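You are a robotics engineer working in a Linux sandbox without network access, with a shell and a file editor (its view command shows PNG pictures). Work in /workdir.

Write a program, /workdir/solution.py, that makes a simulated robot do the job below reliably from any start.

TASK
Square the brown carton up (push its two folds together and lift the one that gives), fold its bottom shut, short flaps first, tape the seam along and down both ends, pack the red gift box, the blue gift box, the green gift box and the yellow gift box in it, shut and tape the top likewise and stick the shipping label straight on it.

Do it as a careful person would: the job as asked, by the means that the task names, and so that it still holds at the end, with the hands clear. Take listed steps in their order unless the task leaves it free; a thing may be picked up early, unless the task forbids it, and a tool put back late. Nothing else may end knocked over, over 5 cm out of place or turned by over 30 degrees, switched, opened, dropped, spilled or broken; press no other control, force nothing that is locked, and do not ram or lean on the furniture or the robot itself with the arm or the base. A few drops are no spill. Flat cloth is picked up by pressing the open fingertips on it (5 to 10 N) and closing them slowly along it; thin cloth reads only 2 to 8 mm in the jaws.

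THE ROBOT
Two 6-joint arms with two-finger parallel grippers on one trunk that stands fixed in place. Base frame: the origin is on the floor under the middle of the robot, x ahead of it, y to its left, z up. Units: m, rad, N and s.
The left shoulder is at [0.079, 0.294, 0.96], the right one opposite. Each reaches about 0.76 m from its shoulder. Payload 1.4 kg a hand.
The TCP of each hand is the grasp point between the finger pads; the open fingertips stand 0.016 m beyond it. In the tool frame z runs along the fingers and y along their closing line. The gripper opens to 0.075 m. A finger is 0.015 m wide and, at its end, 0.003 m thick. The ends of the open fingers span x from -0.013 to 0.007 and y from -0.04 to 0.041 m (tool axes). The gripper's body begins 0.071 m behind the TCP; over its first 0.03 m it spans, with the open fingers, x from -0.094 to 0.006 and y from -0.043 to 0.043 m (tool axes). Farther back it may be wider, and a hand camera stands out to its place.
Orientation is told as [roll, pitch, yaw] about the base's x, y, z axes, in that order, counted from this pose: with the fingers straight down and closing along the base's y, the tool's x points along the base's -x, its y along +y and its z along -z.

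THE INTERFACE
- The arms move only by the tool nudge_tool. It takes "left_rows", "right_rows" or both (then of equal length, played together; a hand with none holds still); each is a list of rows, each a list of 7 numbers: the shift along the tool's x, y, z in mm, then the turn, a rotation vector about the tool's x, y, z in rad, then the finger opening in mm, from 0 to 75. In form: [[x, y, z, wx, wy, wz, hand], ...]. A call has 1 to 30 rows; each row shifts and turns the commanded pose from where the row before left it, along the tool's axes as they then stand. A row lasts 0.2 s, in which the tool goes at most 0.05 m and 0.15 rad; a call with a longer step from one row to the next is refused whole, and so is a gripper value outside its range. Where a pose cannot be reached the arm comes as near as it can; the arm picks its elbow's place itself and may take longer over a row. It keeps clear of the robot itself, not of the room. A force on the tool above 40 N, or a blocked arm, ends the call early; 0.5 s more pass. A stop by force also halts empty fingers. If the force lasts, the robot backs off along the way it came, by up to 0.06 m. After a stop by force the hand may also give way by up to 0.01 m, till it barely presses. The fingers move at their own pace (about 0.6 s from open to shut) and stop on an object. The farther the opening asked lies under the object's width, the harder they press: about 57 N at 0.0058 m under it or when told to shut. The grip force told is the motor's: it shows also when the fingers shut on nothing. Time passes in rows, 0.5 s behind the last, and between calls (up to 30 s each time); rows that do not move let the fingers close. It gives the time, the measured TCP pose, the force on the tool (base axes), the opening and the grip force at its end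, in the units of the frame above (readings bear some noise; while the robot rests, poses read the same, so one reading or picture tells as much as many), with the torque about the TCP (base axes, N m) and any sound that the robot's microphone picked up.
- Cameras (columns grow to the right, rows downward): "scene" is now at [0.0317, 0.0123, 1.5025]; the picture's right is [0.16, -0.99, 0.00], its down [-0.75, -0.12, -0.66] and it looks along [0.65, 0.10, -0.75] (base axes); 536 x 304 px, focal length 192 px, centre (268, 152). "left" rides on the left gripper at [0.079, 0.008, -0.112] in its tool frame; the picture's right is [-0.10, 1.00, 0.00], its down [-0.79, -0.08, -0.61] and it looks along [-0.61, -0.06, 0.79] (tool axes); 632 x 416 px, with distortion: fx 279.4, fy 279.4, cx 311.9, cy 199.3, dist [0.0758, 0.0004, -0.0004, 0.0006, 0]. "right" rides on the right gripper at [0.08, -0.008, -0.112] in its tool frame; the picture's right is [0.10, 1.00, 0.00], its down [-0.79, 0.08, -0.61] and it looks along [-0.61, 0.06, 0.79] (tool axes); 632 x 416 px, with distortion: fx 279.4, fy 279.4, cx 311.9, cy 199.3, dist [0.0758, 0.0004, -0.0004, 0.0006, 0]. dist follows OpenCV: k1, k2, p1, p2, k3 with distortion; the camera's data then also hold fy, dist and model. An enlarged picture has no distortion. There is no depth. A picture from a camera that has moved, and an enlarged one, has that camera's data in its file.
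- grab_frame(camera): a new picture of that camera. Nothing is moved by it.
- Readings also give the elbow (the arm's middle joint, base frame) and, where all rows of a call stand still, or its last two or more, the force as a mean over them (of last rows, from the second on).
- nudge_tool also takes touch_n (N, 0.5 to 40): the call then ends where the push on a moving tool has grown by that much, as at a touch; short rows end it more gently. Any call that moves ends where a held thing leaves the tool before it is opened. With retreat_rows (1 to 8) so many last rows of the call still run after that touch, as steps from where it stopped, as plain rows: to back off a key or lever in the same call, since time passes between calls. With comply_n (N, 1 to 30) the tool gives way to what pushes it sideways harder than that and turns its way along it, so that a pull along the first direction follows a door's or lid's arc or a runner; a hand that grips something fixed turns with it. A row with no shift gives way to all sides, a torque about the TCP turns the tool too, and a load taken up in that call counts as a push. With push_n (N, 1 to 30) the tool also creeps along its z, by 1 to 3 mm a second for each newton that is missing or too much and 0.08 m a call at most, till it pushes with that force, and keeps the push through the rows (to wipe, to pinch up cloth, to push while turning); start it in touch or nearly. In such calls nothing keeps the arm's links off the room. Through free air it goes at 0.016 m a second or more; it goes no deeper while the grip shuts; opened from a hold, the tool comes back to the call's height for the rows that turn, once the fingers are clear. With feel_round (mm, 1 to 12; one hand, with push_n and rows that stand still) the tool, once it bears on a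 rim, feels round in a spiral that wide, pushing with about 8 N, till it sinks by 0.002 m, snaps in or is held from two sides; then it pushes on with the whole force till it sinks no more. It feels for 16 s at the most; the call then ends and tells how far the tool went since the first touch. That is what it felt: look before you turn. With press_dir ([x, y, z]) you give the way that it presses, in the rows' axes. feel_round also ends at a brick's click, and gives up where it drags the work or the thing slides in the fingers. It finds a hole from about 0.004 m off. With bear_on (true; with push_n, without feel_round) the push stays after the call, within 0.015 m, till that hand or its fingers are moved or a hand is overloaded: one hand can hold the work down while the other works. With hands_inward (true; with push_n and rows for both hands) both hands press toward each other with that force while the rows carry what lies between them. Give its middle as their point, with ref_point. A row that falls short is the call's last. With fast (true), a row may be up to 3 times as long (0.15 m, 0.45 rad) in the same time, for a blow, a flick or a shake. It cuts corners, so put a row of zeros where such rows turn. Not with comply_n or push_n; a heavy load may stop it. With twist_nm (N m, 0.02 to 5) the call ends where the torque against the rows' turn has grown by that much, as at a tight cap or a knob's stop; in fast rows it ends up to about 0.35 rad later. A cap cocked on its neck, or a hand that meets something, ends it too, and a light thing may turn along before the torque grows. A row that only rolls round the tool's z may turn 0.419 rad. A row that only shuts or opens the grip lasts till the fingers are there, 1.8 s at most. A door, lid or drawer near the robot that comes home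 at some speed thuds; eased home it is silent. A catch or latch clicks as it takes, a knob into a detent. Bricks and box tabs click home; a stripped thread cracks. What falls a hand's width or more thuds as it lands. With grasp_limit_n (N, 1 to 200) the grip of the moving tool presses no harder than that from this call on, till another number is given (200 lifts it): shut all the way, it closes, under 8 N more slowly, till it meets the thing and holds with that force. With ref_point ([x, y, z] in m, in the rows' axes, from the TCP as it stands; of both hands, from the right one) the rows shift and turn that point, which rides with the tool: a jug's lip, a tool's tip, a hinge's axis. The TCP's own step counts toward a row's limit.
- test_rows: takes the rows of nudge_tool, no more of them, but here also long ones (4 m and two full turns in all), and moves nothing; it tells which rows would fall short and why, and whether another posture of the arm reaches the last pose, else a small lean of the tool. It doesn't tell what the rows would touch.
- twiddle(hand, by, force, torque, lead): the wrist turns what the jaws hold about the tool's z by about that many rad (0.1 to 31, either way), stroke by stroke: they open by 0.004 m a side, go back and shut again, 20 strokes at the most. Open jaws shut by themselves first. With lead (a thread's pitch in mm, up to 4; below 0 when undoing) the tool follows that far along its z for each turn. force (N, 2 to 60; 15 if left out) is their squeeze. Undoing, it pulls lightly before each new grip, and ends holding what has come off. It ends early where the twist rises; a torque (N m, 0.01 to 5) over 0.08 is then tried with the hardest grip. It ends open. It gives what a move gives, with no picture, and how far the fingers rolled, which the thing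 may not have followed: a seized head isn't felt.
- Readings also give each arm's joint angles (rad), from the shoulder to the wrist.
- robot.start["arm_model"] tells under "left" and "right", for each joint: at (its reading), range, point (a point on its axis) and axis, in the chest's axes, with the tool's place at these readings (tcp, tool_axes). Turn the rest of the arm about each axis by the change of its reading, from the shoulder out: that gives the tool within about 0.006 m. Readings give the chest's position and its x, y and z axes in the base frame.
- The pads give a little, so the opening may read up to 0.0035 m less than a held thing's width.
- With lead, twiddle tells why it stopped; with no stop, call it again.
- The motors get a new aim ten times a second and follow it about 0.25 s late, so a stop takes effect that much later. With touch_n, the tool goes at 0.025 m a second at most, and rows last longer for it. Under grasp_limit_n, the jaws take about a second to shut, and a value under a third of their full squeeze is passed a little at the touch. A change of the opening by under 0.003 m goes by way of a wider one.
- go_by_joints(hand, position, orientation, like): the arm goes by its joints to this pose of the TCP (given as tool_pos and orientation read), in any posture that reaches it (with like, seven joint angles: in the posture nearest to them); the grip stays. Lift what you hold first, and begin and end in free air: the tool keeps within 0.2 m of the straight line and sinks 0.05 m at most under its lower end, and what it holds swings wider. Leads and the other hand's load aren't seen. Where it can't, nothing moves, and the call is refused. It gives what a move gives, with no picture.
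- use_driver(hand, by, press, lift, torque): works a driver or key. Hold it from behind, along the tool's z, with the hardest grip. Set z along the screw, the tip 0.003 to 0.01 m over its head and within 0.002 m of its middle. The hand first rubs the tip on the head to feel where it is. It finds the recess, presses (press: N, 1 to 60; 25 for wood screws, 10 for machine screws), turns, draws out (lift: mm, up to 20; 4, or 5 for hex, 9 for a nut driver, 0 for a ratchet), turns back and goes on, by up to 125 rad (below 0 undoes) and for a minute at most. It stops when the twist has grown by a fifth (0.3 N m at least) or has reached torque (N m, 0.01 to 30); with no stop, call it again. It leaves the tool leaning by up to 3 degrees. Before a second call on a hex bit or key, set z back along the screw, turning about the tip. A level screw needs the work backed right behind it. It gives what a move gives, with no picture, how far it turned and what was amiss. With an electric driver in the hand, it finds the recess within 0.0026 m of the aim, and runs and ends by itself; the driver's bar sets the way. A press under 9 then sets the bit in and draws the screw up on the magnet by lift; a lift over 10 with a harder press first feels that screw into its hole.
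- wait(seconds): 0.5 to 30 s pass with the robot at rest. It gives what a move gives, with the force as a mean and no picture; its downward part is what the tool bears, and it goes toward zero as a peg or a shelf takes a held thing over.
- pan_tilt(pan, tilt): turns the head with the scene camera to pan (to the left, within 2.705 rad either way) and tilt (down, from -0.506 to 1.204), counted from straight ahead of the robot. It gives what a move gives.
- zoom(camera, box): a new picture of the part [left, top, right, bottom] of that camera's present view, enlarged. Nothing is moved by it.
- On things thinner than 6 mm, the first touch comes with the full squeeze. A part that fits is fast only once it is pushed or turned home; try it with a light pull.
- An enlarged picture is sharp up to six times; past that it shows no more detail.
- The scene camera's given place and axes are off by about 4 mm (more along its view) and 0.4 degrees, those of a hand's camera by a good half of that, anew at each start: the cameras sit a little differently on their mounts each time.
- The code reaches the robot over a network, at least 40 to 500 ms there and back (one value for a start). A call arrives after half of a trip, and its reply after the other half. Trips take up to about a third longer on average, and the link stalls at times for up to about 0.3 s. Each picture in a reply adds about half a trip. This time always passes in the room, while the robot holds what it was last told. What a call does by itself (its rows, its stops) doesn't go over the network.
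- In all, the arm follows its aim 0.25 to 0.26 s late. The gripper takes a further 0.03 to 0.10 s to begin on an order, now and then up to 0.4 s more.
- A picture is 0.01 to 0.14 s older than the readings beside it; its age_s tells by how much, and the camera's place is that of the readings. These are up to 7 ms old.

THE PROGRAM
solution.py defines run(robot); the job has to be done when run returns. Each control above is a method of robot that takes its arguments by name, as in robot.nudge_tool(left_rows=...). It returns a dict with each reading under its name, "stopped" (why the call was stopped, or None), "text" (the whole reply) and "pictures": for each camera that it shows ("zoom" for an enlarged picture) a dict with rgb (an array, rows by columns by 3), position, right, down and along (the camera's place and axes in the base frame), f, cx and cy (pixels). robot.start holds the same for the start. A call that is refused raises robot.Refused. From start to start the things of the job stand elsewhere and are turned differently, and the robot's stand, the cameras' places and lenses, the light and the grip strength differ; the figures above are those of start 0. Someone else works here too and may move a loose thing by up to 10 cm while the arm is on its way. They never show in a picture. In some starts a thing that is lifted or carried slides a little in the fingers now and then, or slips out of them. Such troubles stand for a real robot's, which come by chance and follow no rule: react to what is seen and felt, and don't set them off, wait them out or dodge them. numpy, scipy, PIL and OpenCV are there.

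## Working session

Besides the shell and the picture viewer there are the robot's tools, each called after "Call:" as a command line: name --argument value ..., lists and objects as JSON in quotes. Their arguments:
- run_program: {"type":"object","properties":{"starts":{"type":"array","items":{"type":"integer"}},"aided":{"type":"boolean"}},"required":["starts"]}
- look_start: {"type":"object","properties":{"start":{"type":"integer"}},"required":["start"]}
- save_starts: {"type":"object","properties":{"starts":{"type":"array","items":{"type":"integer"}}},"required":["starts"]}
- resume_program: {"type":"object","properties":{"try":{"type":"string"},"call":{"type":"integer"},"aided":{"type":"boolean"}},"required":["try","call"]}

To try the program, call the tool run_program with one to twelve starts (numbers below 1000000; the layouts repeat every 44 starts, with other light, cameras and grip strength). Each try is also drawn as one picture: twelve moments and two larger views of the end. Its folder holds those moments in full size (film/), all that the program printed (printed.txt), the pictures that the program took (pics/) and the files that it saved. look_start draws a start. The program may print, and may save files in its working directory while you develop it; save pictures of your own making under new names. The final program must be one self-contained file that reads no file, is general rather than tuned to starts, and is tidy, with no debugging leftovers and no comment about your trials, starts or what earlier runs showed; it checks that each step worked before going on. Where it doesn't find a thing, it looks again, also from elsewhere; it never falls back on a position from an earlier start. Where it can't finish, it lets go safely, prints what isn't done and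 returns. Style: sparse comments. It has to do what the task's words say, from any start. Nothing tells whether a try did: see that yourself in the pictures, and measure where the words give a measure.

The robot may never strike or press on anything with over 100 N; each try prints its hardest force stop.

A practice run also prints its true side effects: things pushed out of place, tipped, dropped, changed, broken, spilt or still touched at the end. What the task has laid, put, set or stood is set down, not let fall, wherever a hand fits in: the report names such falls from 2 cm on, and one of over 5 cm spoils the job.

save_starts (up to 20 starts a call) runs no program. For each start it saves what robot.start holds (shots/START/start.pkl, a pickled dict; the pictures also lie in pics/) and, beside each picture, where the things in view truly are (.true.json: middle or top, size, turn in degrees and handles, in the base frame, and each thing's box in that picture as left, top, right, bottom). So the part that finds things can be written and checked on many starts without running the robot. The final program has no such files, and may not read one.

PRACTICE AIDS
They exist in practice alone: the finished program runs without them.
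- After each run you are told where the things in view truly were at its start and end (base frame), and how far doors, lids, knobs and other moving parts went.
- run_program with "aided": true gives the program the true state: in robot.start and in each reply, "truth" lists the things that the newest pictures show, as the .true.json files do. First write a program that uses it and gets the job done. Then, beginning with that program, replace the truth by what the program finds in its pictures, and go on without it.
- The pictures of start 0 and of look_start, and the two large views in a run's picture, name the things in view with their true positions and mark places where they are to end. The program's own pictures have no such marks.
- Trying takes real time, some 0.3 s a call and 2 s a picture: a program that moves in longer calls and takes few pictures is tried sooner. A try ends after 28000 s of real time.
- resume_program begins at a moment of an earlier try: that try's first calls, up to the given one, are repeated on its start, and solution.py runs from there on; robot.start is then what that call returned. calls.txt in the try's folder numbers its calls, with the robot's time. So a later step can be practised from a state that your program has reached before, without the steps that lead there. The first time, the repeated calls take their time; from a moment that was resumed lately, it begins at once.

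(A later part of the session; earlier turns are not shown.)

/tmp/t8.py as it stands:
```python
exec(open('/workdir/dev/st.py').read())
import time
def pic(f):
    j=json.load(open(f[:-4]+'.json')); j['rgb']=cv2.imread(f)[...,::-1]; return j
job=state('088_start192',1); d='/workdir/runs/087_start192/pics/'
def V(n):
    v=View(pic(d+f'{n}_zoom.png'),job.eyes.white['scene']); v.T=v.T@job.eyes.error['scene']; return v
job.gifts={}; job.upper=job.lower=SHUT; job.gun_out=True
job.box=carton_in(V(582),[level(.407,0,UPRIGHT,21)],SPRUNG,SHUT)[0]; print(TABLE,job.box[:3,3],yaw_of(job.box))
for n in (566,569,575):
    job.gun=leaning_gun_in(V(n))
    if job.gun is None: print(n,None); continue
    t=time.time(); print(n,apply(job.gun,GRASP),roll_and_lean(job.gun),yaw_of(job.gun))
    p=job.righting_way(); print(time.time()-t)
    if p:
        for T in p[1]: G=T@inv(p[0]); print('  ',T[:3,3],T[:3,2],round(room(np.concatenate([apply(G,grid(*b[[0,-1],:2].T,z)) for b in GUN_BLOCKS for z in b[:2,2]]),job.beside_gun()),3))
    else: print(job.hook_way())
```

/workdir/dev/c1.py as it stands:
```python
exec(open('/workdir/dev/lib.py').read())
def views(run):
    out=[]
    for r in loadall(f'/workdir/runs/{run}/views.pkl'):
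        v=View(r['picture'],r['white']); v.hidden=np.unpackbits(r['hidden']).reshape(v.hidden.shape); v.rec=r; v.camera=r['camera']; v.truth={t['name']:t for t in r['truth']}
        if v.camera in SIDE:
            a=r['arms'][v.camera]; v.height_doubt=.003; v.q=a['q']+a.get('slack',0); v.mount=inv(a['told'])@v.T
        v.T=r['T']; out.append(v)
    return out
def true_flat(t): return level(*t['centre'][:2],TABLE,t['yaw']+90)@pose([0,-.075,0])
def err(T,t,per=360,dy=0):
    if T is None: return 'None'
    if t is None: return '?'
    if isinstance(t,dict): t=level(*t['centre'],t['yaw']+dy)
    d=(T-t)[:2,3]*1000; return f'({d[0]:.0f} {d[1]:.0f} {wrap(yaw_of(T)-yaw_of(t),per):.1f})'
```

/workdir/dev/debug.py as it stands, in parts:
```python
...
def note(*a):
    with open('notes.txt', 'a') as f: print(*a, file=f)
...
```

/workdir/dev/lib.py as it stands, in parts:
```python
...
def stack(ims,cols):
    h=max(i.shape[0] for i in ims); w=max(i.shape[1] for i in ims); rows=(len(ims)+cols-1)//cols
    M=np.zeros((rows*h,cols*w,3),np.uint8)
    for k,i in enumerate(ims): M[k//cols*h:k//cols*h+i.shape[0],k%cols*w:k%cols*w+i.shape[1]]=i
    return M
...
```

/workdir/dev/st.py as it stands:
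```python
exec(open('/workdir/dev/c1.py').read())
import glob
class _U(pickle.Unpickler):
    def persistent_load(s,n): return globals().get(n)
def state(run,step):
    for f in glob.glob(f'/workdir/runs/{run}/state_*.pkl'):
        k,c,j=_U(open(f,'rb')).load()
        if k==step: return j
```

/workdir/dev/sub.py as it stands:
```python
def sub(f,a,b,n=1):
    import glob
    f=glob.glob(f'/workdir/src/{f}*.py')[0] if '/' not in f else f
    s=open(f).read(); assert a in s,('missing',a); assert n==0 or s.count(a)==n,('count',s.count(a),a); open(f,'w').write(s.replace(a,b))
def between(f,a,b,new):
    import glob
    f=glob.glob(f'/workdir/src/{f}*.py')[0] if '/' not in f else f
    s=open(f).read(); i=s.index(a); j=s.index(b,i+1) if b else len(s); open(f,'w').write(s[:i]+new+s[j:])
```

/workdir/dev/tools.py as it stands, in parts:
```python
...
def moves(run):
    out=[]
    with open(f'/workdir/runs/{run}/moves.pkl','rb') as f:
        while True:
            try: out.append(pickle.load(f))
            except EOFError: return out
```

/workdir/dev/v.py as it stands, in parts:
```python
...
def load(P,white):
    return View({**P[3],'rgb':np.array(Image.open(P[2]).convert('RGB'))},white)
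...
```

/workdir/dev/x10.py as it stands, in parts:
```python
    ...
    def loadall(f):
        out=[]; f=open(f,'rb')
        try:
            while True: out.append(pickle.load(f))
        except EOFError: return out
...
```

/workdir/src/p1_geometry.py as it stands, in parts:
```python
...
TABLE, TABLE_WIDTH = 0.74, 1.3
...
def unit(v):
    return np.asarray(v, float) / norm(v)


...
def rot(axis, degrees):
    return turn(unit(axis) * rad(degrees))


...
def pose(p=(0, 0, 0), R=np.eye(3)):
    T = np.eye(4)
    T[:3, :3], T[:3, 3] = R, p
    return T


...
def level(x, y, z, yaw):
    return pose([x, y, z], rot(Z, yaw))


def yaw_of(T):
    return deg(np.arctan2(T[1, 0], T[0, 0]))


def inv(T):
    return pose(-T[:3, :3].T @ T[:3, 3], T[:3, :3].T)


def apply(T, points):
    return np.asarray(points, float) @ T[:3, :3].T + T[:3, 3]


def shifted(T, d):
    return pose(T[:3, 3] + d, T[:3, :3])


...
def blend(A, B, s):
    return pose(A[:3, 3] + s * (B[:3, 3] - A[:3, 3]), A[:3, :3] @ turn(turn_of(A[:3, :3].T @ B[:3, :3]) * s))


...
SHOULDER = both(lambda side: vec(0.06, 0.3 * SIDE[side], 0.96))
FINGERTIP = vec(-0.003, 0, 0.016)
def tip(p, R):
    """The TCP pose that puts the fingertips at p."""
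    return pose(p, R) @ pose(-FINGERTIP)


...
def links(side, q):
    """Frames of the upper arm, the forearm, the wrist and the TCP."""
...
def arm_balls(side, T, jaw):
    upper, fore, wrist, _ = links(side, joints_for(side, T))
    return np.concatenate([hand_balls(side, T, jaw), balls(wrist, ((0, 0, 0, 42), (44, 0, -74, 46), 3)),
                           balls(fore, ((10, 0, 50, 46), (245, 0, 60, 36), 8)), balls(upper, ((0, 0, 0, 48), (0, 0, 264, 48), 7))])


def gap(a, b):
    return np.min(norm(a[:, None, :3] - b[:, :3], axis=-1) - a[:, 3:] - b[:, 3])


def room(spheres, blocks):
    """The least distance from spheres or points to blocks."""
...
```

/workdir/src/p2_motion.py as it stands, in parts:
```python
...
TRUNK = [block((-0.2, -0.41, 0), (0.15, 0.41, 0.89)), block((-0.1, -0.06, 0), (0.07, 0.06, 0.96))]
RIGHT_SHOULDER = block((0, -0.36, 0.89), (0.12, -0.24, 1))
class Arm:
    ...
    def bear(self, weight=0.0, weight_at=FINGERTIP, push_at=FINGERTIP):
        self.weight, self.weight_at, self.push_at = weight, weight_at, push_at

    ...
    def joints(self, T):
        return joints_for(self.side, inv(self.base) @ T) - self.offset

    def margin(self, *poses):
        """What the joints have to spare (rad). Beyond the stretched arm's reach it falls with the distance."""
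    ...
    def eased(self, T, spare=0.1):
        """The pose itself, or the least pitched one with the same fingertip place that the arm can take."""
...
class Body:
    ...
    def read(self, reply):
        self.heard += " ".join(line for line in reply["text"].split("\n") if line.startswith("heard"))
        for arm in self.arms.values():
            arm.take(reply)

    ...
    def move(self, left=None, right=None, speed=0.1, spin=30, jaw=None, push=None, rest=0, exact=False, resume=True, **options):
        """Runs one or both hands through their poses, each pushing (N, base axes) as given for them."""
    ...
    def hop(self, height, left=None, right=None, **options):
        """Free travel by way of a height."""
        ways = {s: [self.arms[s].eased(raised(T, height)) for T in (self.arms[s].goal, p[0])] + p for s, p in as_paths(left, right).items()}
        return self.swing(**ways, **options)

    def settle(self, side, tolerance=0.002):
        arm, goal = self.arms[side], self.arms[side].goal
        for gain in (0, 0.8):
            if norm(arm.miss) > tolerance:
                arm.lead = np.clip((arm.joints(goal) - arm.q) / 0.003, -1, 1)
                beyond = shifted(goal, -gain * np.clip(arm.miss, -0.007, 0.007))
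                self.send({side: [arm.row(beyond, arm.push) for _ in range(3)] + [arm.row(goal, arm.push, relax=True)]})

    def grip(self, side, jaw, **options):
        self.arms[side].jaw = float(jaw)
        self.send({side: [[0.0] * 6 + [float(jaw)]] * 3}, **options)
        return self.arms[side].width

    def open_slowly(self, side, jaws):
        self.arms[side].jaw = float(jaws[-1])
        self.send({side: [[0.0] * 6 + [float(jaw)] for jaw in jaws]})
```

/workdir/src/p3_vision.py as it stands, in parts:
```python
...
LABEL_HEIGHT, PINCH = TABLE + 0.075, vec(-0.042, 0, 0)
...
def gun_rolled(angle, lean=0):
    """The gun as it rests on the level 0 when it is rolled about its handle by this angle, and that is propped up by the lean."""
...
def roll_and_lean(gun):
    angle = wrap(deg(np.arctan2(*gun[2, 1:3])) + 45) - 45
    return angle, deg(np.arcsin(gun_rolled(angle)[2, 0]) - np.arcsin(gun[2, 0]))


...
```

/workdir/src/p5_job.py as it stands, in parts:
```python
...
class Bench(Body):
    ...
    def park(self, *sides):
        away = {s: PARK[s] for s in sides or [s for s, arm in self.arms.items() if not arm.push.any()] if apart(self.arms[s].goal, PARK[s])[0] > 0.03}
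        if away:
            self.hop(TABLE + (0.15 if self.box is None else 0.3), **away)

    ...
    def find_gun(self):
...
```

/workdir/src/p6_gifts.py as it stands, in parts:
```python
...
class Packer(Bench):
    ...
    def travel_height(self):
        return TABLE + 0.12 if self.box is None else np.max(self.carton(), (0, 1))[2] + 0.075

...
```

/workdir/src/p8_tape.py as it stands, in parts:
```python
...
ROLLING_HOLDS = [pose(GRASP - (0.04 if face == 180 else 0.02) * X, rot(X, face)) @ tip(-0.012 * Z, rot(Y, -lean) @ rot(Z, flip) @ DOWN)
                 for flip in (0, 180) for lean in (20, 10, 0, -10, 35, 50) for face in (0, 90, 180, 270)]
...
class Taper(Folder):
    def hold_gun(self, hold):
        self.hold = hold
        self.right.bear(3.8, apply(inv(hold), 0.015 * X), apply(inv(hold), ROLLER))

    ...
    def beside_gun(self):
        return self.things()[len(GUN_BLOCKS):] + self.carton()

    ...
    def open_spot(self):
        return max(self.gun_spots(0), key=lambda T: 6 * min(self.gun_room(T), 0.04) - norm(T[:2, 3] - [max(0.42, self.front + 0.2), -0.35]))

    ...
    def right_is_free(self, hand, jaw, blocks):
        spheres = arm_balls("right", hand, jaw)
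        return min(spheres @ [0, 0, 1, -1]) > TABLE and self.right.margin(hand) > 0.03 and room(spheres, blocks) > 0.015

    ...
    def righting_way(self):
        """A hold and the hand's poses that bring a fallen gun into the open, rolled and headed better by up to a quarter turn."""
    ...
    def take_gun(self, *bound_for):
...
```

```bash
cd /workdir && cp solution_087.py solution.py; d=$(ls -dt runs/* | head -1); echo $d; tail -5 $d/printed.txt; grep -E -B2 "## gun after" $d/notes.txt | sed 's/ B(.*//' | grep -v '^--' > /tmp/x; grep -E "## (tum|no|gun after)|==|FAILED|found|>" $d/notes.txt | cut -c1-150 | head -70; head -24 /tmp/x
```

```text
runs/090_start192
== end @531 1062s
   found tape gun (541 -67 818) -47
  ## gun after (440 -390 793) [-90.   7.] ('(433 -386 789)', -29.0, 90)
   found tape gun (433 -382 788) -28
   > right hand out of reach, approached as far as the arm can: row 10 (row 10: the arm would meet the robot's body; short by 0.003 m and 0.035 rad)
   > the right forearm leant on something, up to 22 N
   > right hand out of reach, approached as far as the arm can: row 6 (row 6: the arm would meet the robot's body; short by 0.009 m and 0.087 rad)
   > the right forearm leant on something, up to 12 N
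  ## gun after (440 -390 779) [-15.  -0.] ('(429 -414 772)', -20.0, 3)
   > the right forearm leant on something, up to 9 N
   found tape gun (428 -406 769) -24
   found tape gun (428 -406 769) -24
  ## no tumble
   found tape gun (428 -406 769) -24
   found tape gun (428 -406 769) -24
  ## no tumble
   found tape gun (428 -406 769) -24
  ## tumble 65
  ## gun after (440 -390 791) [65.  0.] ('(440 -398 788)', -30.0, 67)
   found tape gun (441 -393 787) -25
  ## gun after (440 -390 784) [30. -0.] ('(443 -394 769)', -37.0, 0)
   found tape gun (443 -389 769) -37
   found tape gun (443 -389 769) -37
  ## no tumble
   found tape gun (443 -389 769) -37
   found tape gun (443 -389 769) -37
  ## no tumble
   found tape gun (443 -389 769) -37
  ## tumble 65
  ## gun after (440 -390 791) [65.  0.] ('(449 -375 769)', -20.0, 0)
   found tape gun (448 -369 769) -20
 #559 right_gun:1752 r(395 -359 791) e(7 1 7) F(0 -0 -0) w50
 #560 right_gun:1757 r(360 -327 825) e(22 4 12) F(1 -1 -2) w50
  ## gun after (440 -390 793) [-90.   7.] ('(433 -386 789)', -29.0, 90)
   > the right forearm leant on something, up to 12 N
 #578 right_gun:1757 r(349 -406 784) e(0 -0 1) F(0 0 -1) w50
  ## gun after (440 -390 779) [-15.  -0.] ('(429 -414 772)', -20.0, 3)
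 #597 right_gun:1752 r(391 -354 767) e(-1 4 5) F(-0 -1 0) w50
 #598 right_gun:1757 r(360 -409 770) e(3 4 7) F(0 4 4) w50
  ## gun after (440 -390 791) [65.  0.] ('(440 -398 788)', -30.0, 67)
 #613 right_gun:1752 r(375 -386 768) e(-1 -2 5) F(0 0 3) w50
 #614 right_gun:1757 r(381 -325 769) e(-1 -7 6) F(-3 -4 3) w50
  ## gun after (440 -390 784) [30. -0.] ('(443 -394 769)', -37.0, 0)
 #633 right_gun:1752 r(392 -355 768) e(-0 4 5) F(1 -2 1) w50
 #634 right_gun:1757 r(360 -409 769) e(3 5 7) F(0 4 3) w50
  ## gun after (440 -390 791) [65.  0.] ('(449 -375 769)', -20.0, 0)
```

```bash
cd /workdir && grep -n -B8 -A8 "22 N" runs/090_start192/notes.txt | sed 's/ B(.*//' | cut -c1-150; grep -c leant runs/089_start192/notes.txt; rm -f /tmp/a.png; python3 - <<'E'
exec(open('/workdir/dev/st.py').read())
M=loadall('runs/090_start192/moves.pkl')
for m in M:
    if 568<m['call']<584 or m['call'] in (597,598):
        a=m['arms']['right']; L=links('right',a['q']); print(m['call'],a['q'].round(2),'elbow',L[1][:3,3].round(3),'wrist',L[2][:3,3].round(3),a['told'][:3,2].round(2))
V=[v for v in loadall('runs/090_start192/views.pkl') if 578<v['call']<583 or 598<v['call']<602]
cv2.imwrite('/tmp/a.png',stack([v['picture']['rgb'][...,::-1] for v in V[:4]],2))
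j=state('088_start192',1); print(j.front,j.wall,TABLE_WIDTH,SHOULDER,[t[[0,-1]] for t in TRUNK],RIGHT_SHOULDER[[0,-1]])
E
```

```text
18- #568 right_gun:1742 r(361 -344 809) e(-1 -1 1) F(0 -1 0) w60
19- #569 right_gun:1743 r(382 -353 773) e(-0 1 1) F(-0 -1 1) w60
20- #570 right_gun:1744 r(382 -353 773) e(-0 1 1) F(-1 0 0) w34
21- #571 right_gun:1748 r(535 -501 833) e(0 -0 -6) F(-1 1 -1) w34
22- #572 right_gun:1749 r(536 -500 817) e(1 1 3) F(-1 -0 -1) w34
23- #573 right_gun:1751 r(387 -366 773) e(2 -1 2) F(2 0 1) w34
24- #574 right_gun:1752 r(385 -365 777) e(-0 1 6) F(0 0 4) w50
25-   > right hand out of reach, approached as far as the arm can: row 10 (row 10: the arm would meet the robot's body; short by 0.003 m and 0.035 rad
26:   > the right forearm leant on something, up to 22 N
27- #576 right_gun:1757 r(356 -414 784) e(0 1 1) F(-1 0 1) w50
28-   > right hand out of reach, approached as far as the arm can: row 6 (row 6: the arm would meet the robot's body; short by 0.009 m and 0.087 rad)
29-   > the right forearm leant on something, up to 12 N
30- #578 right_gun:1757 r(349 -406 784) e(0 -0 1) F(0 0 -1) w50
31-  ## gun after (440 -390 779) [-15.  -0.] ('(429 -414 772)', -20.0, 3)
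32-   > the right forearm leant on something, up to 9 N
33- #581 park:1009 r(346 -362 1163) e(0 -2 -2) F(0 -1 2) w50  t[- - 52 -]
34-   found tape gun (428 -406 769) -24
0
569 [-0.04  0.23  2.67 -0.44  1.89  0.31] elbow [ 0.14  -0.304  1.217] wrist [ 0.257 -0.309  0.993] [ 0.58 -0.34 -0.74]
570 [-0.04  0.23  2.67 -0.44  1.89  0.31] elbow [ 0.14  -0.303  1.217] wrist [ 0.257 -0.308  0.993] [ 0.58 -0.34 -0.74]
571 [-0.77  0.78  2.4  -0.6   0.3   0.29] elbow [ 0.208 -0.444  1.147] wrist [ 0.243 -0.478  0.899] [ 0.78  0.58 -0.25]
572 [-0.77  0.9   2.36 -0.7   0.27  0.31] elbow [ 0.222 -0.458  1.124] wrist [ 0.244 -0.479  0.874] [ 0.78  0.59 -0.22]
573 [-0.77  0.9   2.36 -0.72  0.27  0.32] elbow [ 0.223 -0.459  1.124] wrist [ 0.243 -0.479  0.873] [ 0.78  0.58 -0.22]
574 [-0.78  0.89  2.37 -0.73  0.25  0.34] elbow [ 0.221 -0.458  1.125] wrist [ 0.242 -0.478  0.875] [ 0.78  0.59 -0.2 ]
576 [-0.94  1.04  1.83  0.88  0.27 -0.69] elbow [ 0.205 -0.5    1.095] wrist [ 0.279 -0.6    0.875] [ 0.69  0.69 -0.22]
578 [-0.95  1.    1.93  0.76  0.25 -0.61] elbow [ 0.2   -0.498  1.102] wrist [ 0.264 -0.587  0.875] [ 0.72  0.67 -0.21]
581 [-0.4  -0.52  1.75  0.91  1.26 -0.24] elbow [-0.043 -0.256  1.189] wrist [ 0.15  -0.338  1.329] [ 0.86 -0.04 -0.5 ]
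597 [-0.66  0.91  1.88  0.57  0.46 -0.37] elbow [ 0.24  -0.441  1.122] wrist [ 0.35  -0.526  0.911] [ 0.47  0.77 -0.43]
598 [-0.84  1.01  1.69  0.98  0.53 -0.74] elbow [ 0.223 -0.48   1.101] wrist [ 0.33  -0.599  0.906] [ 0.47  0.77 -0.44]
0.23980055989912152 0.6450000000000002 1.3 {'left': array([0.06, 0.3 , 0.96]), 'right': array([ 0.06, -0.3 ,  0.96])} [array([[-0.2 , -0.41,  0.  ],
       [ 0.15,  0.41,  0.89]]), array([[-0.1 , -0.06,  0.  ],
       [ 0.07,  0.06,  0.96]])] [[ 0.   -0.36  0.89]
 [ 0.12 -0.24  1.  ]]
```

View /tmp/a.png

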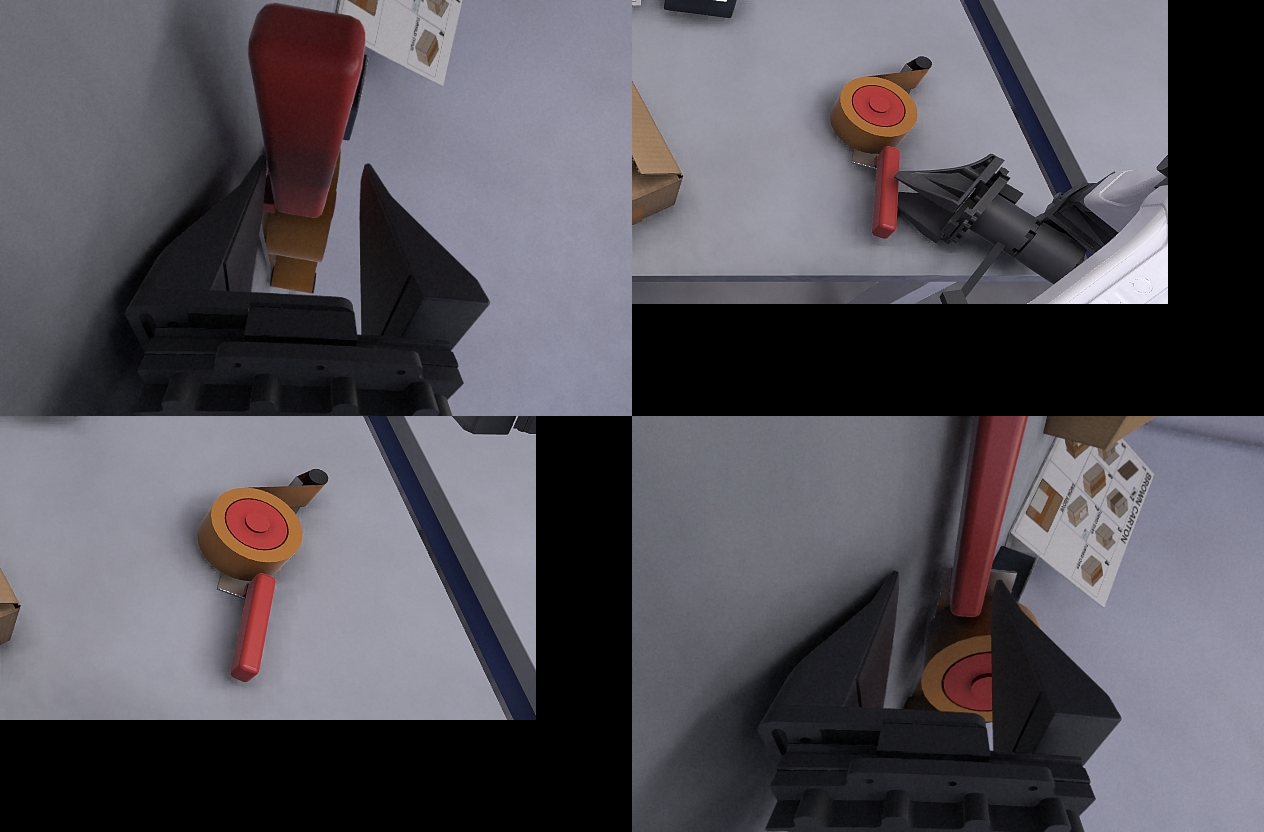

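```bash
cd /workdir && grep -h "leant" runs/*/notes.txt | sed 's/, up to.*//' | sort | uniq -c; for f in $(grep -l leant runs/0[5-9]*/notes.txt); do echo $f $(grep -A1 leant $f | grep -o "up to [0-9]* N\|#[0-9]* [a-z_]*" | tr '\n' ' ' | cut -c1-200); done | tail -20; sed -n 128,181p src/p1_geometry.py
```

```text
     34    > the left forearm leant on something
      3    > the right forearm leant on something
runs/051_start16/notes.txt up to 4 N #502 stow up to 8 N #579 park up to 6 N #647 park
runs/053_start10/notes.txt up to 4 N #454 stow
runs/053_start16/notes.txt up to 5 N #278 park up to 5 N #344 park up to 6 N #411 park
runs/053_start17/notes.txt up to 5 N #501 stow up to 5 N #502 stow
runs/054_start6/notes.txt up to 5 N #437 stow up to 4 N #438 stow
runs/055_start16/notes.txt up to 4 N #430 stow
runs/055_start17/notes.txt up to 4 N #421 stow
runs/063_start45/notes.txt up to 4 N #395 stow up to 4 N #396 stow
runs/065_start31/notes.txt up to 4 N #458 stow
runs/072_start110/notes.txt up to 5 N #433 stow up to 4 N #434 stow
runs/090_start192/notes.txt up to 22 N #576 right_gun up to 12 N #578 right_gun up to 9 N #581 park


# ---------------------------------------------------------------- kinematics

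LIMITS = np.array([[-2.583, 3.019], [-1.535, 2.059], [0.45, 3.054], [-1.535, 1.535], [0.035, 3.106], [-2.059, 2.059]])
SHOULDER = both(lambda side: vec(0.06, 0.3 * SIDE[side], 0.96))
FINGERTIP = vec(-0.003, 0, 0.016)


def tip(p, R):
    """The TCP pose that puts the fingertips at p."""
    return pose(p, R) @ pose(-FINGERTIP)


def resting(p, R, jaw=0):
    """The TCP pose with the fingertips over p and their lowest corner at its height."""
    return shifted(tip(p, R), abs(R[2, :2]) @ [0.01, 0.003 + jaw / 2000] * Z)


def joints_for(side, T):
    s = SIDE[side]
    wrist = apply(T, [-0.044, 0, -0.1663]) - SHOULDER[side]
    yaw = np.arctan2(wrist[1], wrist[0])
    M = turn(-yaw * Z) @ T[:3, :3] @ DOWN
    pitch, roll, spin = np.arctan2(M[0, 2], M[2, 2]), -np.arcsin(np.clip(M[1, 2], -1, 1)), np.arctan2(M[1, 0], M[1, 1])
    r = np.hypot(wrist[0], wrist[1]) - 0.02 + 0.074 * np.sin(pitch)
    h = wrist[2] + 0.074 * np.cos(pitch)
    d, a, b = np.hypot(r, h), 0.264, 0.2522
    bend = np.arccos(np.clip((d * d - a * a - b * b) / (2 * a * b), -1, 1))
    shoulder = np.arctan2(r, h) - np.arctan2(b * np.sin(bend), a + b * np.cos(bend))
    elbow = bend + 0.2402
    return vec(-s * yaw, shoulder, elbow, pitch + np.pi - shoulder - elbow, np.pi / 2 + s * roll, s * spin)


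def links(side, q):
    """Frames of the upper arm, the forearm, the wrist and the TCP."""
    s = SIDE[side]
    upper = pose(SHOULDER[side], turn(-s * q[0] * Z)) @ pose([0.02, 0, 0], turn(q[1] * Y))
    fore = upper @ pose([0, 0, 0.264], turn((q[2] - np.pi / 2) * Y))
    wrist = fore @ pose([0.245, 0, 0.06], turn((q[3] - np.pi / 2) * Y))
    hand = wrist @ pose([0, 0, -0.074], turn(s * (q[4] - np.pi / 2) * X) @ turn(s * q[5] * Z) @ DOWN)
    return upper, fore, wrist, hand @ pose([0.044, 0, 0.1663])


def fk(side, q):
    return links(side, q)[-1]


def jacobian(side, q):
    T = fk(side, q)
    changes = [(fk(side, q + d) - T) / 1e-5 for d in np.eye(6) * 1e-5]
    return np.array([np.r_[D[:3, 3], (D[:3, :3] @ T[:3, :3].T)[[2, 0, 1], [1, 2, 0]]] for D in changes]).T
```

```bash
cd /workdir && python3 - <<'E'
exec(open('/workdir/dev/sub.py').read())
between('p8_','    def right_gun(self, hold, way):','    def take_gun(self','''    def way_from_under(self, hand):
        """Poses and openings that draw a finger out from under the handle and tip it, so that the handle slides off."""
        up, back = np.sign(hand[2, 1]) * Y / 2000, -unit(hand[:3, 2] * [1, 1, 0])
        toe = apply(hand, FINGERTIP - 50 * up)
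        for far, angle, jaw in [(0.02, 8, 56), (0.035, 18, 66)] + [(0.04, 50, 75)] * int(self.gun[2, 2] > 0.7):
            R = rot(np.cross(back, Z), angle) @ hand[:3, :3]
            yield self.right.eased(tip(toe + far * back + jaw * R @ up, R), -0.04), jaw

    def right_gun(self, hold, way):
        arm = self.right
        off = lambda hand: arm.eased(shifted(hand @ pose(-0.035 * Z), 0.01 * Z), 0)
        self.hop(self.travel_height(), right=off(way[0]), jaw=60, exact=True, grasp_limit_n=200)
        self.settle("right")
        self.move(right=way[0], speed=0.03, exact=True)
        if self.grip("right", 0) > 15:
            self.hold_gun(hold)
            self.gun, self.gun_out = way[-1] @ inv(hold), True
            with contextlib.suppress(Trouble):
                self.move(right=way[1:-1], speed=0.05, spin=20)
                self.move(right=way[-1], speed=0.02)
            arm.bear()
            self.move(right=arm.goal, exact=True)
        self.open_slowly("right", (26, 30, 34, 38, 44, 50))
        for hand, jaw in self.way_from_under(arm.goal) if abs(arm.goal[2, 1]) > 0.5 else [(off(arm.goal), 50)]:
            self.move(right=hand, jaw=jaw, speed=0.025, spin=20)

''')
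E
cat > /tmp/t12.py <<'E'
exec(open('/tmp/t8.py').read().split('for n in')[0])
for lab in (level(.665,-.33,LABEL_HEIGHT,-15),job.label):
  job.label=lab; print(job.open_spot()[:3,3])
  for x,y,yaw,lie in ((.49,-.44,-45,90),(.5,-.33,-65,-180),(.39,-.5,-49,-90),(.365,-.413,-4,-180)):
    job.gun=level(x,y,TABLE,yaw)@gun_rolled(lie); p=job.righting_way()
    if not p: print(None); continue
    h,w=p; T=w[-1]; job.gun=G=T@inv(h); W=[(T,50),*job.way_from_under(T)]
    fine=[blend(a[0],b[0],s) for a,b in zip(W,W[1:]) for s in np.linspace(0,1,6)]
    print(lie,yaw,'->',np.round(roll_and_lean(G)[0]),round(yaw_of(G)),'m',[round(float(job.right.margin(t)),2) for t,_ in W],round(job.right.margin(*fine),2),
      'low',[round(float(min(arm_balls('right',t,j)@[0,0,1,-1])-TABLE),3) for t,j in W],'ymin way',round(min(min(arm_balls('right',t,50)@[0,1,0,-1]) for t in w),3),'out',round(min(min(arm_balls('right',t,50)@[0,1,0,-1]) for t in fine),3),'q3',[round(float(job.right.joints(t)[3]),1) for t,_ in W])
E
python3 /tmp/t12.py
```

```text
0.74 [0.4062 0.0026 0.7875] 21.992477144866527
[ 0.395 -0.35   0.769]
90 -45 -> 30.0 -30 m [0.43, 0.43, 0.42, 0.37] 0.37 low [-0.004, -0.003, -0.002, 0.001] ymin way -0.453 out -0.413 q3 [0.9, 0.8, 0.7, 0.5]
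-180 -65 -> -95.0 -42 m [0.06, -0.0, -0.03] -0.03 low [0.0, 0.007, 0.008] ymin way -0.571 out -0.574 q3 [0.9, 0.7, 0.6]
-90 -49 -> -15.0 -30 m [0.07, 0.08, 0.07, 0.2] 0.06 low [0.001, 0.002, 0.003, 0.006] ymin way -0.613 out -0.613 q3 [1.0, 0.9, 0.7, 0.5]
-180 -4 -> -100.0 -30 m [0.1, 0.11, 0.1] 0.1 low [0.007, 0.008, 0.009] ymin way -0.594 out -0.594 q3 [1.2, 1.1, 0.9]
[ 0.44  -0.35   0.769]
90 -45 -> 30.0 -30 m [0.45, 0.57, 0.69, 0.64] 0.45 low [-0.004, -0.003, -0.002, 0.001] ymin way -0.453 out -0.413 q3 [1.0, 0.9, 0.8, 0.6]
-180 -65 -> -95.0 -42 m [0.17, 0.27, 0.24] 0.17 low [0.0, 0.007, 0.008] ymin way -0.566 out -0.574 q3 [0.6, 0.5, 0.5]
-90 -49 -> -15.0 -30 m [0.22, 0.15, 0.14, 0.4] 0.14 low [-0.004, 0.001, 0.002, 0.005] ymin way -0.576 out -0.585 q3 [-0.7, -0.3, -0.1, 0.2]
-180 -4 -> -95.0 -42 m [0.17, 0.27, 0.24] 0.17 low [0.0, 0.007, 0.008] ymin way -0.566 out -0.574 q3 [0.6, 0.5, 0.5]
```

```bash
cd /workdir && python3 - <<'E'
exec(open('/workdir/dev/st.py').read())
W={}
for d in sorted(glob.glob('runs/0[5-9]*')):
    fs=glob.glob(d+'/state_*.pkl')
    if fs:
        try:
            j=_U(open(fs[0],'rb')).load()[2]; W[int(d.split('start')[1])%44]=(round(float(j.wall)-1.3,3),round(float(j.front),2),round(float(j.home[1,3]),2))
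        except Exception as e: pass
print(len(W)); print(sorted((v,k) for k,v in W.items()))
E
cat > dev/x17.py <<'E'
UPTO=0
def tumble(job,delta):
    job.park('right'); job.find_gun()
    (lie,lean),yaw=roll_and_lean(job.gun),yaw_of(job.gun); here=level(*job.gun[:2,3],TABLE,yaw); others=job.beside_gun()
    for less,x,y,h in itertools.product((1,.95,.9),(.44,.48,.41),(-.36,-.39,-.42),(-42,-30,-15)):
        way=[blend(here,level(x,y,TABLE,h),s)@gun_rolled(lie+s*delta*less) for s in np.linspace(0,1,7)]
        way=[job.gun,*(shifted(T,.025*Z) for T in way),shifted(way[-1],.004*Z)]
        for hold in ROLLING_HOLDS:
            if (job.gun@hold)[2,2]<-.5 and all(job.right_is_free(T@hold,38,others) for T in way):
                note('  ## tumble',delta*less); return job.right_gun(hold,[T@hold for T in way])
    note('  ## no tumble')
def upright(job):
    for _ in range(4):
        job.park('right'); job.find_gun()
        if job.gun[2,2]>.97: return
        job.right_gun(*job.righting_way())
def after(job):
    upright(job)
    for k in range(2):
        if k: job.front-=.05
        tumble(job,78); upright(job)
        tumble(job,78); tumble(job,60); upright(job)
E
```

```text
44
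[((-0.814, 0.29, -0.56), 22), ((-0.814, 0.29, -0.53), 18), ((-0.814, 0.29, -0.48), 23), ((-0.811, 0.2, -0.57), 40), ((-0.811, 0.29, -0.53), 34), ((-0.808, 0.24, -0.56), 4), ((-0.805, 0.2, -0.45), 13), ((-0.805, 0.24, -0.52), 17), ((-0.766, 0.2, -0.5), 39), ((-0.766, 0.29, -0.48), 1), ((-0.766, 0.34, -0.49), 3), ((-0.763, 0.2, -0.51), 31), ((-0.763, 0.29, -0.48), 15), ((-0.757, 0.29, -0.48), 28), ((-0.754, 0.29, -0.52), 5), ((-0.754, 0.34, -0.5), 6), ((-0.718, 0.19, -0.46), 14), ((-0.715, 0.2, -0.46), 42), ((-0.712, 0.24, -0.47), 12), ((-0.712, 0.25, -0.43), 30), ((-0.709, 0.24, -0.42), 10), ((-0.709, 0.24, -0.37), 7), ((-0.709, 0.29, -0.43), 9), ((-0.709, 0.34, -0.45), 0), ((-0.706, 0.24, -0.46), 38), ((-0.664, 0.25, -0.38), 43), ((-0.664, 0.29, -0.43), 19), ((-0.664, 0.29, -0.37), 32), ((-0.664, 0.29, -0.36), 27), ((-0.661, 0.24, -0.42), 26), ((-0.661, 0.24, -0.38), 8), ((-0.658, 0.19, -0.38), 2), ((-0.658, 0.2, -0.38), 33), ((-0.658, 0.29, -0.38), 37), ((-0.658, 0.29, -0.37), 25), ((-0.658, 0.34, -0.36), 21), ((-0.655, 0.24, -0.37), 36), ((-0.655, 0.24, -0.25), 16), ((-0.622, 0.19, -0.23), 29), ((-0.622, 0.25, -0.27), 20), ((-0.619, 0.19, -0.36), 11), ((-0.613, 0.23, -0.36), 41), ((-0.613, 0.23, -0.28), 35), ((-0.61, 0.24, -0.35), 24)]
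```

```bash
cd /workdir && cat > /tmp/t13.py <<'E'
exec(open('/workdir/dev/st.py').read())
def cam_gap(s,T):
    S=arm_balls(s,T,38); return gap(S[10:11],S[-15:-7])
M=loadall('runs/090_start192/moves.pkl')
print([(m['call'],round(cam_gap('right',m['arms']['right']['told']),3)) for m in M if m['call'] in (571,573,574,576,578,597,598,634)])
low={}
for d in sorted(glob.glob('runs/07[0-9]*/moves.pkl'))[-30:]:
    for m in loadall(d):
        for s in m['rows']:
            k=(m['by'].split(':')[0],s[0]); low[k]=min(low.get(k,1),cam_gap(s,m['arms'][s]['told']))
print([(k,round(float(v),3)) for k,v in sorted(low.items(),key=lambda a:a[1])[:10]])
E
python3 /tmp/t13.py; grep -h "meet the robot" runs/0[6-8]*/notes.txt | wc -l; grep -A2 "meet the robot" runs/0[6-8]*/notes.txt | grep -o "runs/[0-9]*_start[0-9]*/notes.txt- #[0-9]* [a-z_]*" | awk '{print $3}' | sort | uniq -c
```

```text
[(571, np.float64(0.098)), (573, np.float64(0.095)), (574, np.float64(0.094)), (576, np.float64(0.147)), (578, np.float64(0.144)), (597, np.float64(0.136)), (598, np.float64(0.149)), (634, np.float64(0.149))]
[(('fly_roller', 'r'), 0.024), (('run_roller', 'r'), 0.027), (('tape_seam', 'r'), 0.028), (('inch', 'r'), 0.031), (('press_tail', 'r'), 0.031), (('take_label', 'r'), 0.065), (('calibrate', 'l'), 0.065), (('calibrate', 'r'), 0.077), (('lay_label', 'r'), 0.078), (('bring_label', 'r'), 0.078)]
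10
     15 calibrate
      2 pick
```

```bash
cd /workdir && cat > /tmp/t14.py <<'E'
exec(open('/workdir/dev/st.py').read())
import re
seen=[]
for f in sorted(glob.glob('runs/0[5-9]*/notes.txt')):
    L=open(f).read().split('\n'); M=None
    for i,l in enumerate(L):
        if 'meet the robot' in l:
            n=next(x for x in L[i:] if x.startswith(' #')); c=int(n.split()[0][1:]); s=l.split()[1]
            M=M or {m['call']:m for m in loadall(f.replace('notes.txt','moves.pkl'))}
            a=M[c]['arms'][s]; seen.append((n.split()[1].split(':')[0],s[0],*a['q'].round(1).tolist(),round(float(room(arm_balls(s,a['told'],38)[:-7],TRUNK)),2)))
for s in sorted(set(seen))[:40]: print(*s)
Q=[]
for d in sorted(glob.glob('runs/0[6-9]*/moves.pkl')):
    for m in loadall(d):
        for s in m['rows']:
            q=m['arms'][s]['q']
            if q[4]<.45 and q[3]>.3: Q.append((m['by'].split(':')[0],s[0],*q[3:].round(1).tolist()))
print(sorted(set(Q))[:60])
E
python3 /tmp/t14.py; rm -f /tmp/a.png; python3 - <<'E'
exec(open('/workdir/dev/lib.py').read())
ims=[]
for n in (16,24,13,0):
    f=glob.glob(f'/workdir/shots/{n}/pics/*scene.png')[0]; a=cv2.imread(f); ims.append(cv2.resize(a[40:,300:],None,fx=2,fy=2,interpolation=cv2.INTER_CUBIC))
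cv2.imwrite('/tmp/a.png',stack(ims,4))
E
```

```text
calibrate l -0.2 -0.3 2.5 0.7 0.9 0.1 0.07
calibrate l -0.1 -0.4 2.5 0.6 0.9 0.2 0.07
calibrate r 0.4 -0.5 2.5 0.7 1.7 0.1 0.08
calibrate r 0.5 -0.5 2.5 0.7 1.7 0.1 0.08
pick l -0.9 0.3 2.3 0.3 1.9 0.2 0.01
right_gun r -1.0 1.0 1.9 0.8 0.2 -0.6 0.02
right_gun r -0.9 1.0 1.8 0.9 0.3 -0.7 0.04
[('after', 'r', 0.8, 0.4, 0.8), ('fly_roller', 'r', 0.3, 0.3, 1.4), ('fly_roller', 'r', 0.3, 0.3, 1.5), ('fly_roller', 'r', 0.3, 0.4, 1.5), ('fly_roller', 'r', 0.3, 0.4, 1.6), ('fly_roller', 'r', 0.4, 0.3, 1.3), ('fly_roller', 'r', 0.4, 0.3, 1.4), ('fly_roller', 'r', 0.4, 0.3, 1.6), ('fly_roller', 'r', 0.4, 0.4, 1.7), ('fly_roller', 'r', 0.4, 0.4, 1.8), ('fly_roller', 'r', 0.5, 0.2, 1.2), ('fly_roller', 'r', 0.5, 0.3, 1.3), ('fly_roller', 'r', 0.5, 0.3, 1.4), ('fly_roller', 'r', 0.5, 0.4, 1.4), ('fly_roller', 'r', 0.5, 0.4, 1.6), ('fly_roller', 'r', 0.5, 0.4, 1.7), ('fly_roller', 'r', 0.5, 0.4, 1.8), ('fly_roller', 'r', 0.6, 0.3, 1.6), ('fly_roller', 'r', 0.6, 0.4, 1.6), ('fly_roller', 'r', 0.6, 0.4, 1.7), ('fly_roller', 'r', 0.7, 0.3, 1.5), ('fly_roller', 'r', 0.7, 0.3, 1.6), ('fly_roller', 'r', 0.7, 0.3, 1.7), ('fly_roller', 'r', 0.7, 0.4, 1.5), ('fly_roller', 'r', 0.7, 0.4, 1.6), ('fly_roller', 'r', 0.7, 0.4, 1.7), ('fly_roller', 'r', 0.7, 0.4, 1.8), ('fly_roller', 'r', 0.8, 0.3, 1.5), ('fly_roller', 'r', 0.8, 0.3, 1.6), ('fly_roller', 'r', 0.8, 0.3, 1.7), ('fly_roller', 'r', 0.8, 0.4, 1.5), ('fly_roller', 'r', 0.8, 0.4, 1.6), ('fly_roller', 'r', 0.8, 0.4, 1.7), ('fly_roller', 'r', 0.9, 0.3, 1.5), ('fly_roller', 'r', 0.9, 0.3, 1.6), ('fly_roller', 'r', 0.9, 0.3, 1.7), ('fly_roller', 'r', 0.9, 0.4, 1.5), ('fly_roller', 'r', 0.9, 0.4, 1.6), ('fly_roller', 'r', 0.9, 0.4, 1.7), ('fly_roller', 'r', 1.0, 0.3, 1.4), ('fly_roller', 'r',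 1.0, 0.3, 1.5), ('fly_roller', 'r', 1.0, 0.3, 1.6), ('fly_roller', 'r', 1.0, 0.3, 1.7), ('fly_roller', 'r', 1.0, 0.4, 1.6), ('fly_roller', 'r', 1.0, 0.4, 1.7), ('fly_roller', 'r', 1.0, 0.4, 1.8), ('fly_roller', 'r', 1.1, 0.3, 1.4), ('fly_roller', 'r', 1.1, 0.3, 1.5), ('fly_roller', 'r', 1.1, 0.3, 1.6), ('fly_roller', 'r', 1.1, 0.3, 1.7), ('fly_roller', 'r', 1.1, 0.3, 1.8), ('fly_roller', 'r', 1.1, 0.4, 1.5), ('fly_roller', 'r', 1.1, 0.4, 1.6), ('fly_roller', 'r', 1.1, 0.4, 1.7), ('fly_roller', 'r', 1.1, 0.4, 1.8), ('fly_roller', 'r', 1.2, 0.3, 1.5), ('fly_roller', 'r', 1.2, 0.3, 1.6), ('fly_roller', 'r', 1.2, 0.3, 1.7), ('fly_roller', 'r', 1.2, 0.4, 1.5), ('fly_roller', 'r', 1.2, 0.4, 1.6)]
```

```bash
cd /workdir; cmp solution.py solution_087.py && echo fallback-in-place; ls -la /tmp/a.png; diff src/p8_tape.py src_bak_087/p8_tape.py | grep -c '^<'
```

```text
fallback-in-place
-rw-r--r-- 1 agent agent 1264143 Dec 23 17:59 /tmp/a.png
31
```

View /tmp/a.png

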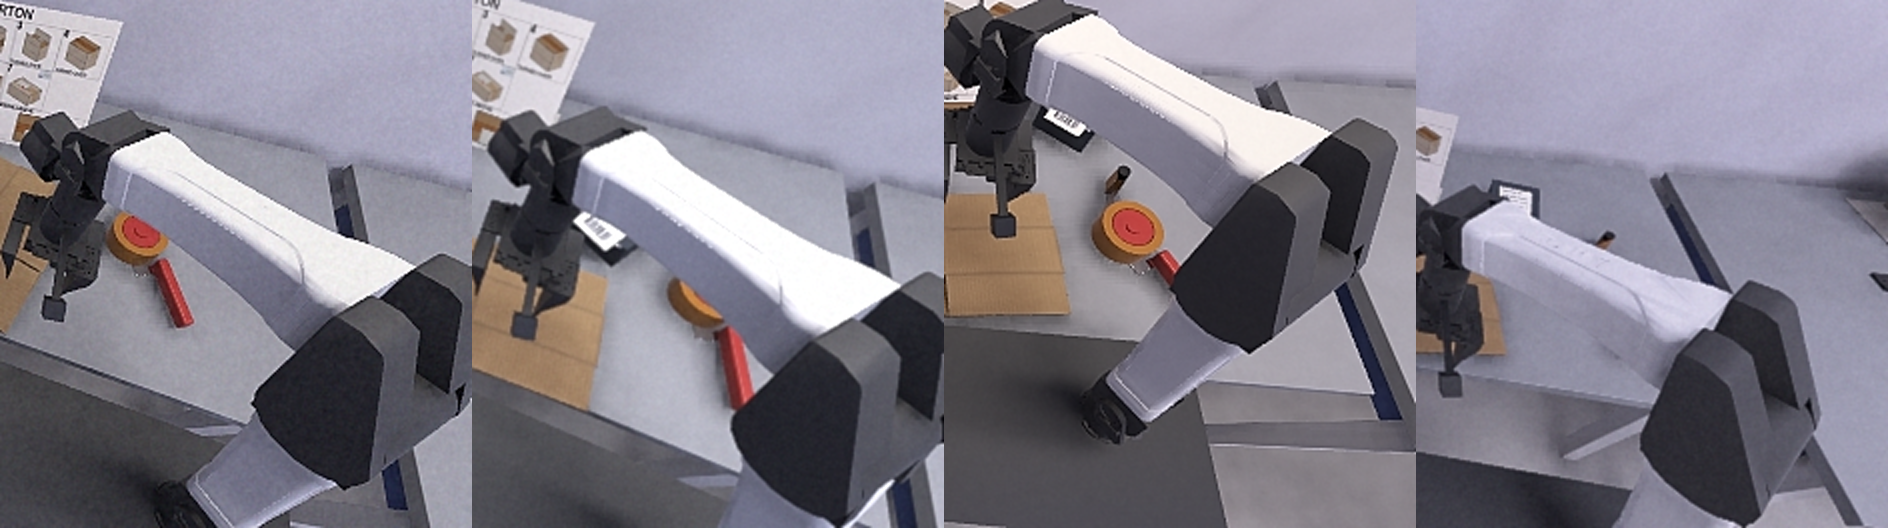

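```bash
cd /workdir && cat > /tmp/t15.py <<'E'
exec(open('/workdir/dev/st.py').read())
out=[]
for d in sorted(glob.glob('runs/0[6-9]*')):
    fs=glob.glob(d+'/state_*.pkl')
    n=int(d.split('start')[1])%44
    if not os.path.exists(d+'/moves.pkl') or n not in (29,20,11,41,35,24,16,36,21,25,37,33,2): continue
    edge=-.615 if n in (29,20,11,41,35,24) else -.657
    r=min((float(min(arm_balls('right',m['arms']['right']['told'],38)@[0,1,0,-1]))-edge,m['by'].split(':')[0],m['call']) for m in loadall(d+'/moves.pkl') if 'right' in m['rows'])
    out.append((round(r[0],3),*r[1:],d[5:]))
print(sorted(out)[:10])
E
python3 /tmp/t15.py; grep -n "def right_is_free" -A4 src/p8_tape.py; grep -n "def way_from_under" -A27 src/p8_tape.py
```

```text
[(-0.056, 'right_gun', 237, '066_start35'), (0.003, 'right_gun', 236, '067_start35'), (0.01, 'right_gun', 249, '068_start35'), (0.012, 'right_gun', 598, '090_start192'), (0.041, 'right_gun', 325, '078_start104'), (0.045, 'right_gun', 594, '089_start192'), (0.049, 'right_gun', 399, '076_start104'), (0.051, 'right_gun', 399, '073_start104'), (0.06, 'take_gun', 488, '061_start29'), (0.073, 'take_gun', 210, '061_start64')]
53:    def right_is_free(self, hand, jaw, blocks):
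54-        spheres = arm_balls("right", hand, jaw)
55-        return min(spheres @ [0, 0, 1, -1]) > TABLE and self.right.margin(hand) > 0.03 and room(spheres, blocks) > 0.015
56-
57-    def gun_leans(self):
96:    def way_from_under(self, hand):
97-        """Poses and openings that draw a finger out from under the handle and tip it, so that the handle slides off."""
98-        up, back = np.sign(hand[2, 1]) * Y / 2000, -unit(hand[:3, 2] * [1, 1, 0])
99-        toe = apply(hand, FINGERTIP - 50 * up)
100-        for far, angle, jaw in [(0.02, 8, 56), (0.035, 18, 66)] + [(0.04, 50, 75)] * int(self.gun[2, 2] > 0.7):
101-            R = rot(np.cross(back, Z), angle) @ hand[:3, :3]
102-            yield self.right.eased(tip(toe + far * back + jaw * R @ up, R), -0.04), jaw
103-
104-    def right_gun(self, hold, way):
105-        arm = self.right
106-        off = lambda hand: arm.eased(shifted(hand @ pose(-0.035 * Z), 0.01 * Z), 0)
107-        self.hop(self.travel_height(), right=off(way[0]), jaw=60, exact=True, grasp_limit_n=200)
108-        self.settle("right")
109-        self.move(right=way[0], speed=0.03, exact=True)
110-        if self.grip("right", 0) > 15:
111-            self.hold_gun(hold)
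112-            self.gun, self.gun_out = way[-1] @ inv(hold), True
113-            with contextlib.suppress(Trouble):
114-                self.move(right=way[1:-1], speed=0.05, spin=20)
115-                self.move(right=way[-1], speed=0.02)
116-            arm.bear()
117-            self.move(right=arm.goal, exact=True)
118-        self.open_slowly("right", (26, 30, 34, 38, 44, 50))
119-        for hand, jaw in self.way_from_under(arm.goal) if abs(arm.goal[2, 1]) > 0.5 else [(off(arm.goal), 50)]:
120-            self.move(right=hand, jaw=jaw, speed=0.025, spin=20)
121-
122-    def take_gun(self, *bound_for):
123-        arm, doubted = self.right, None
```

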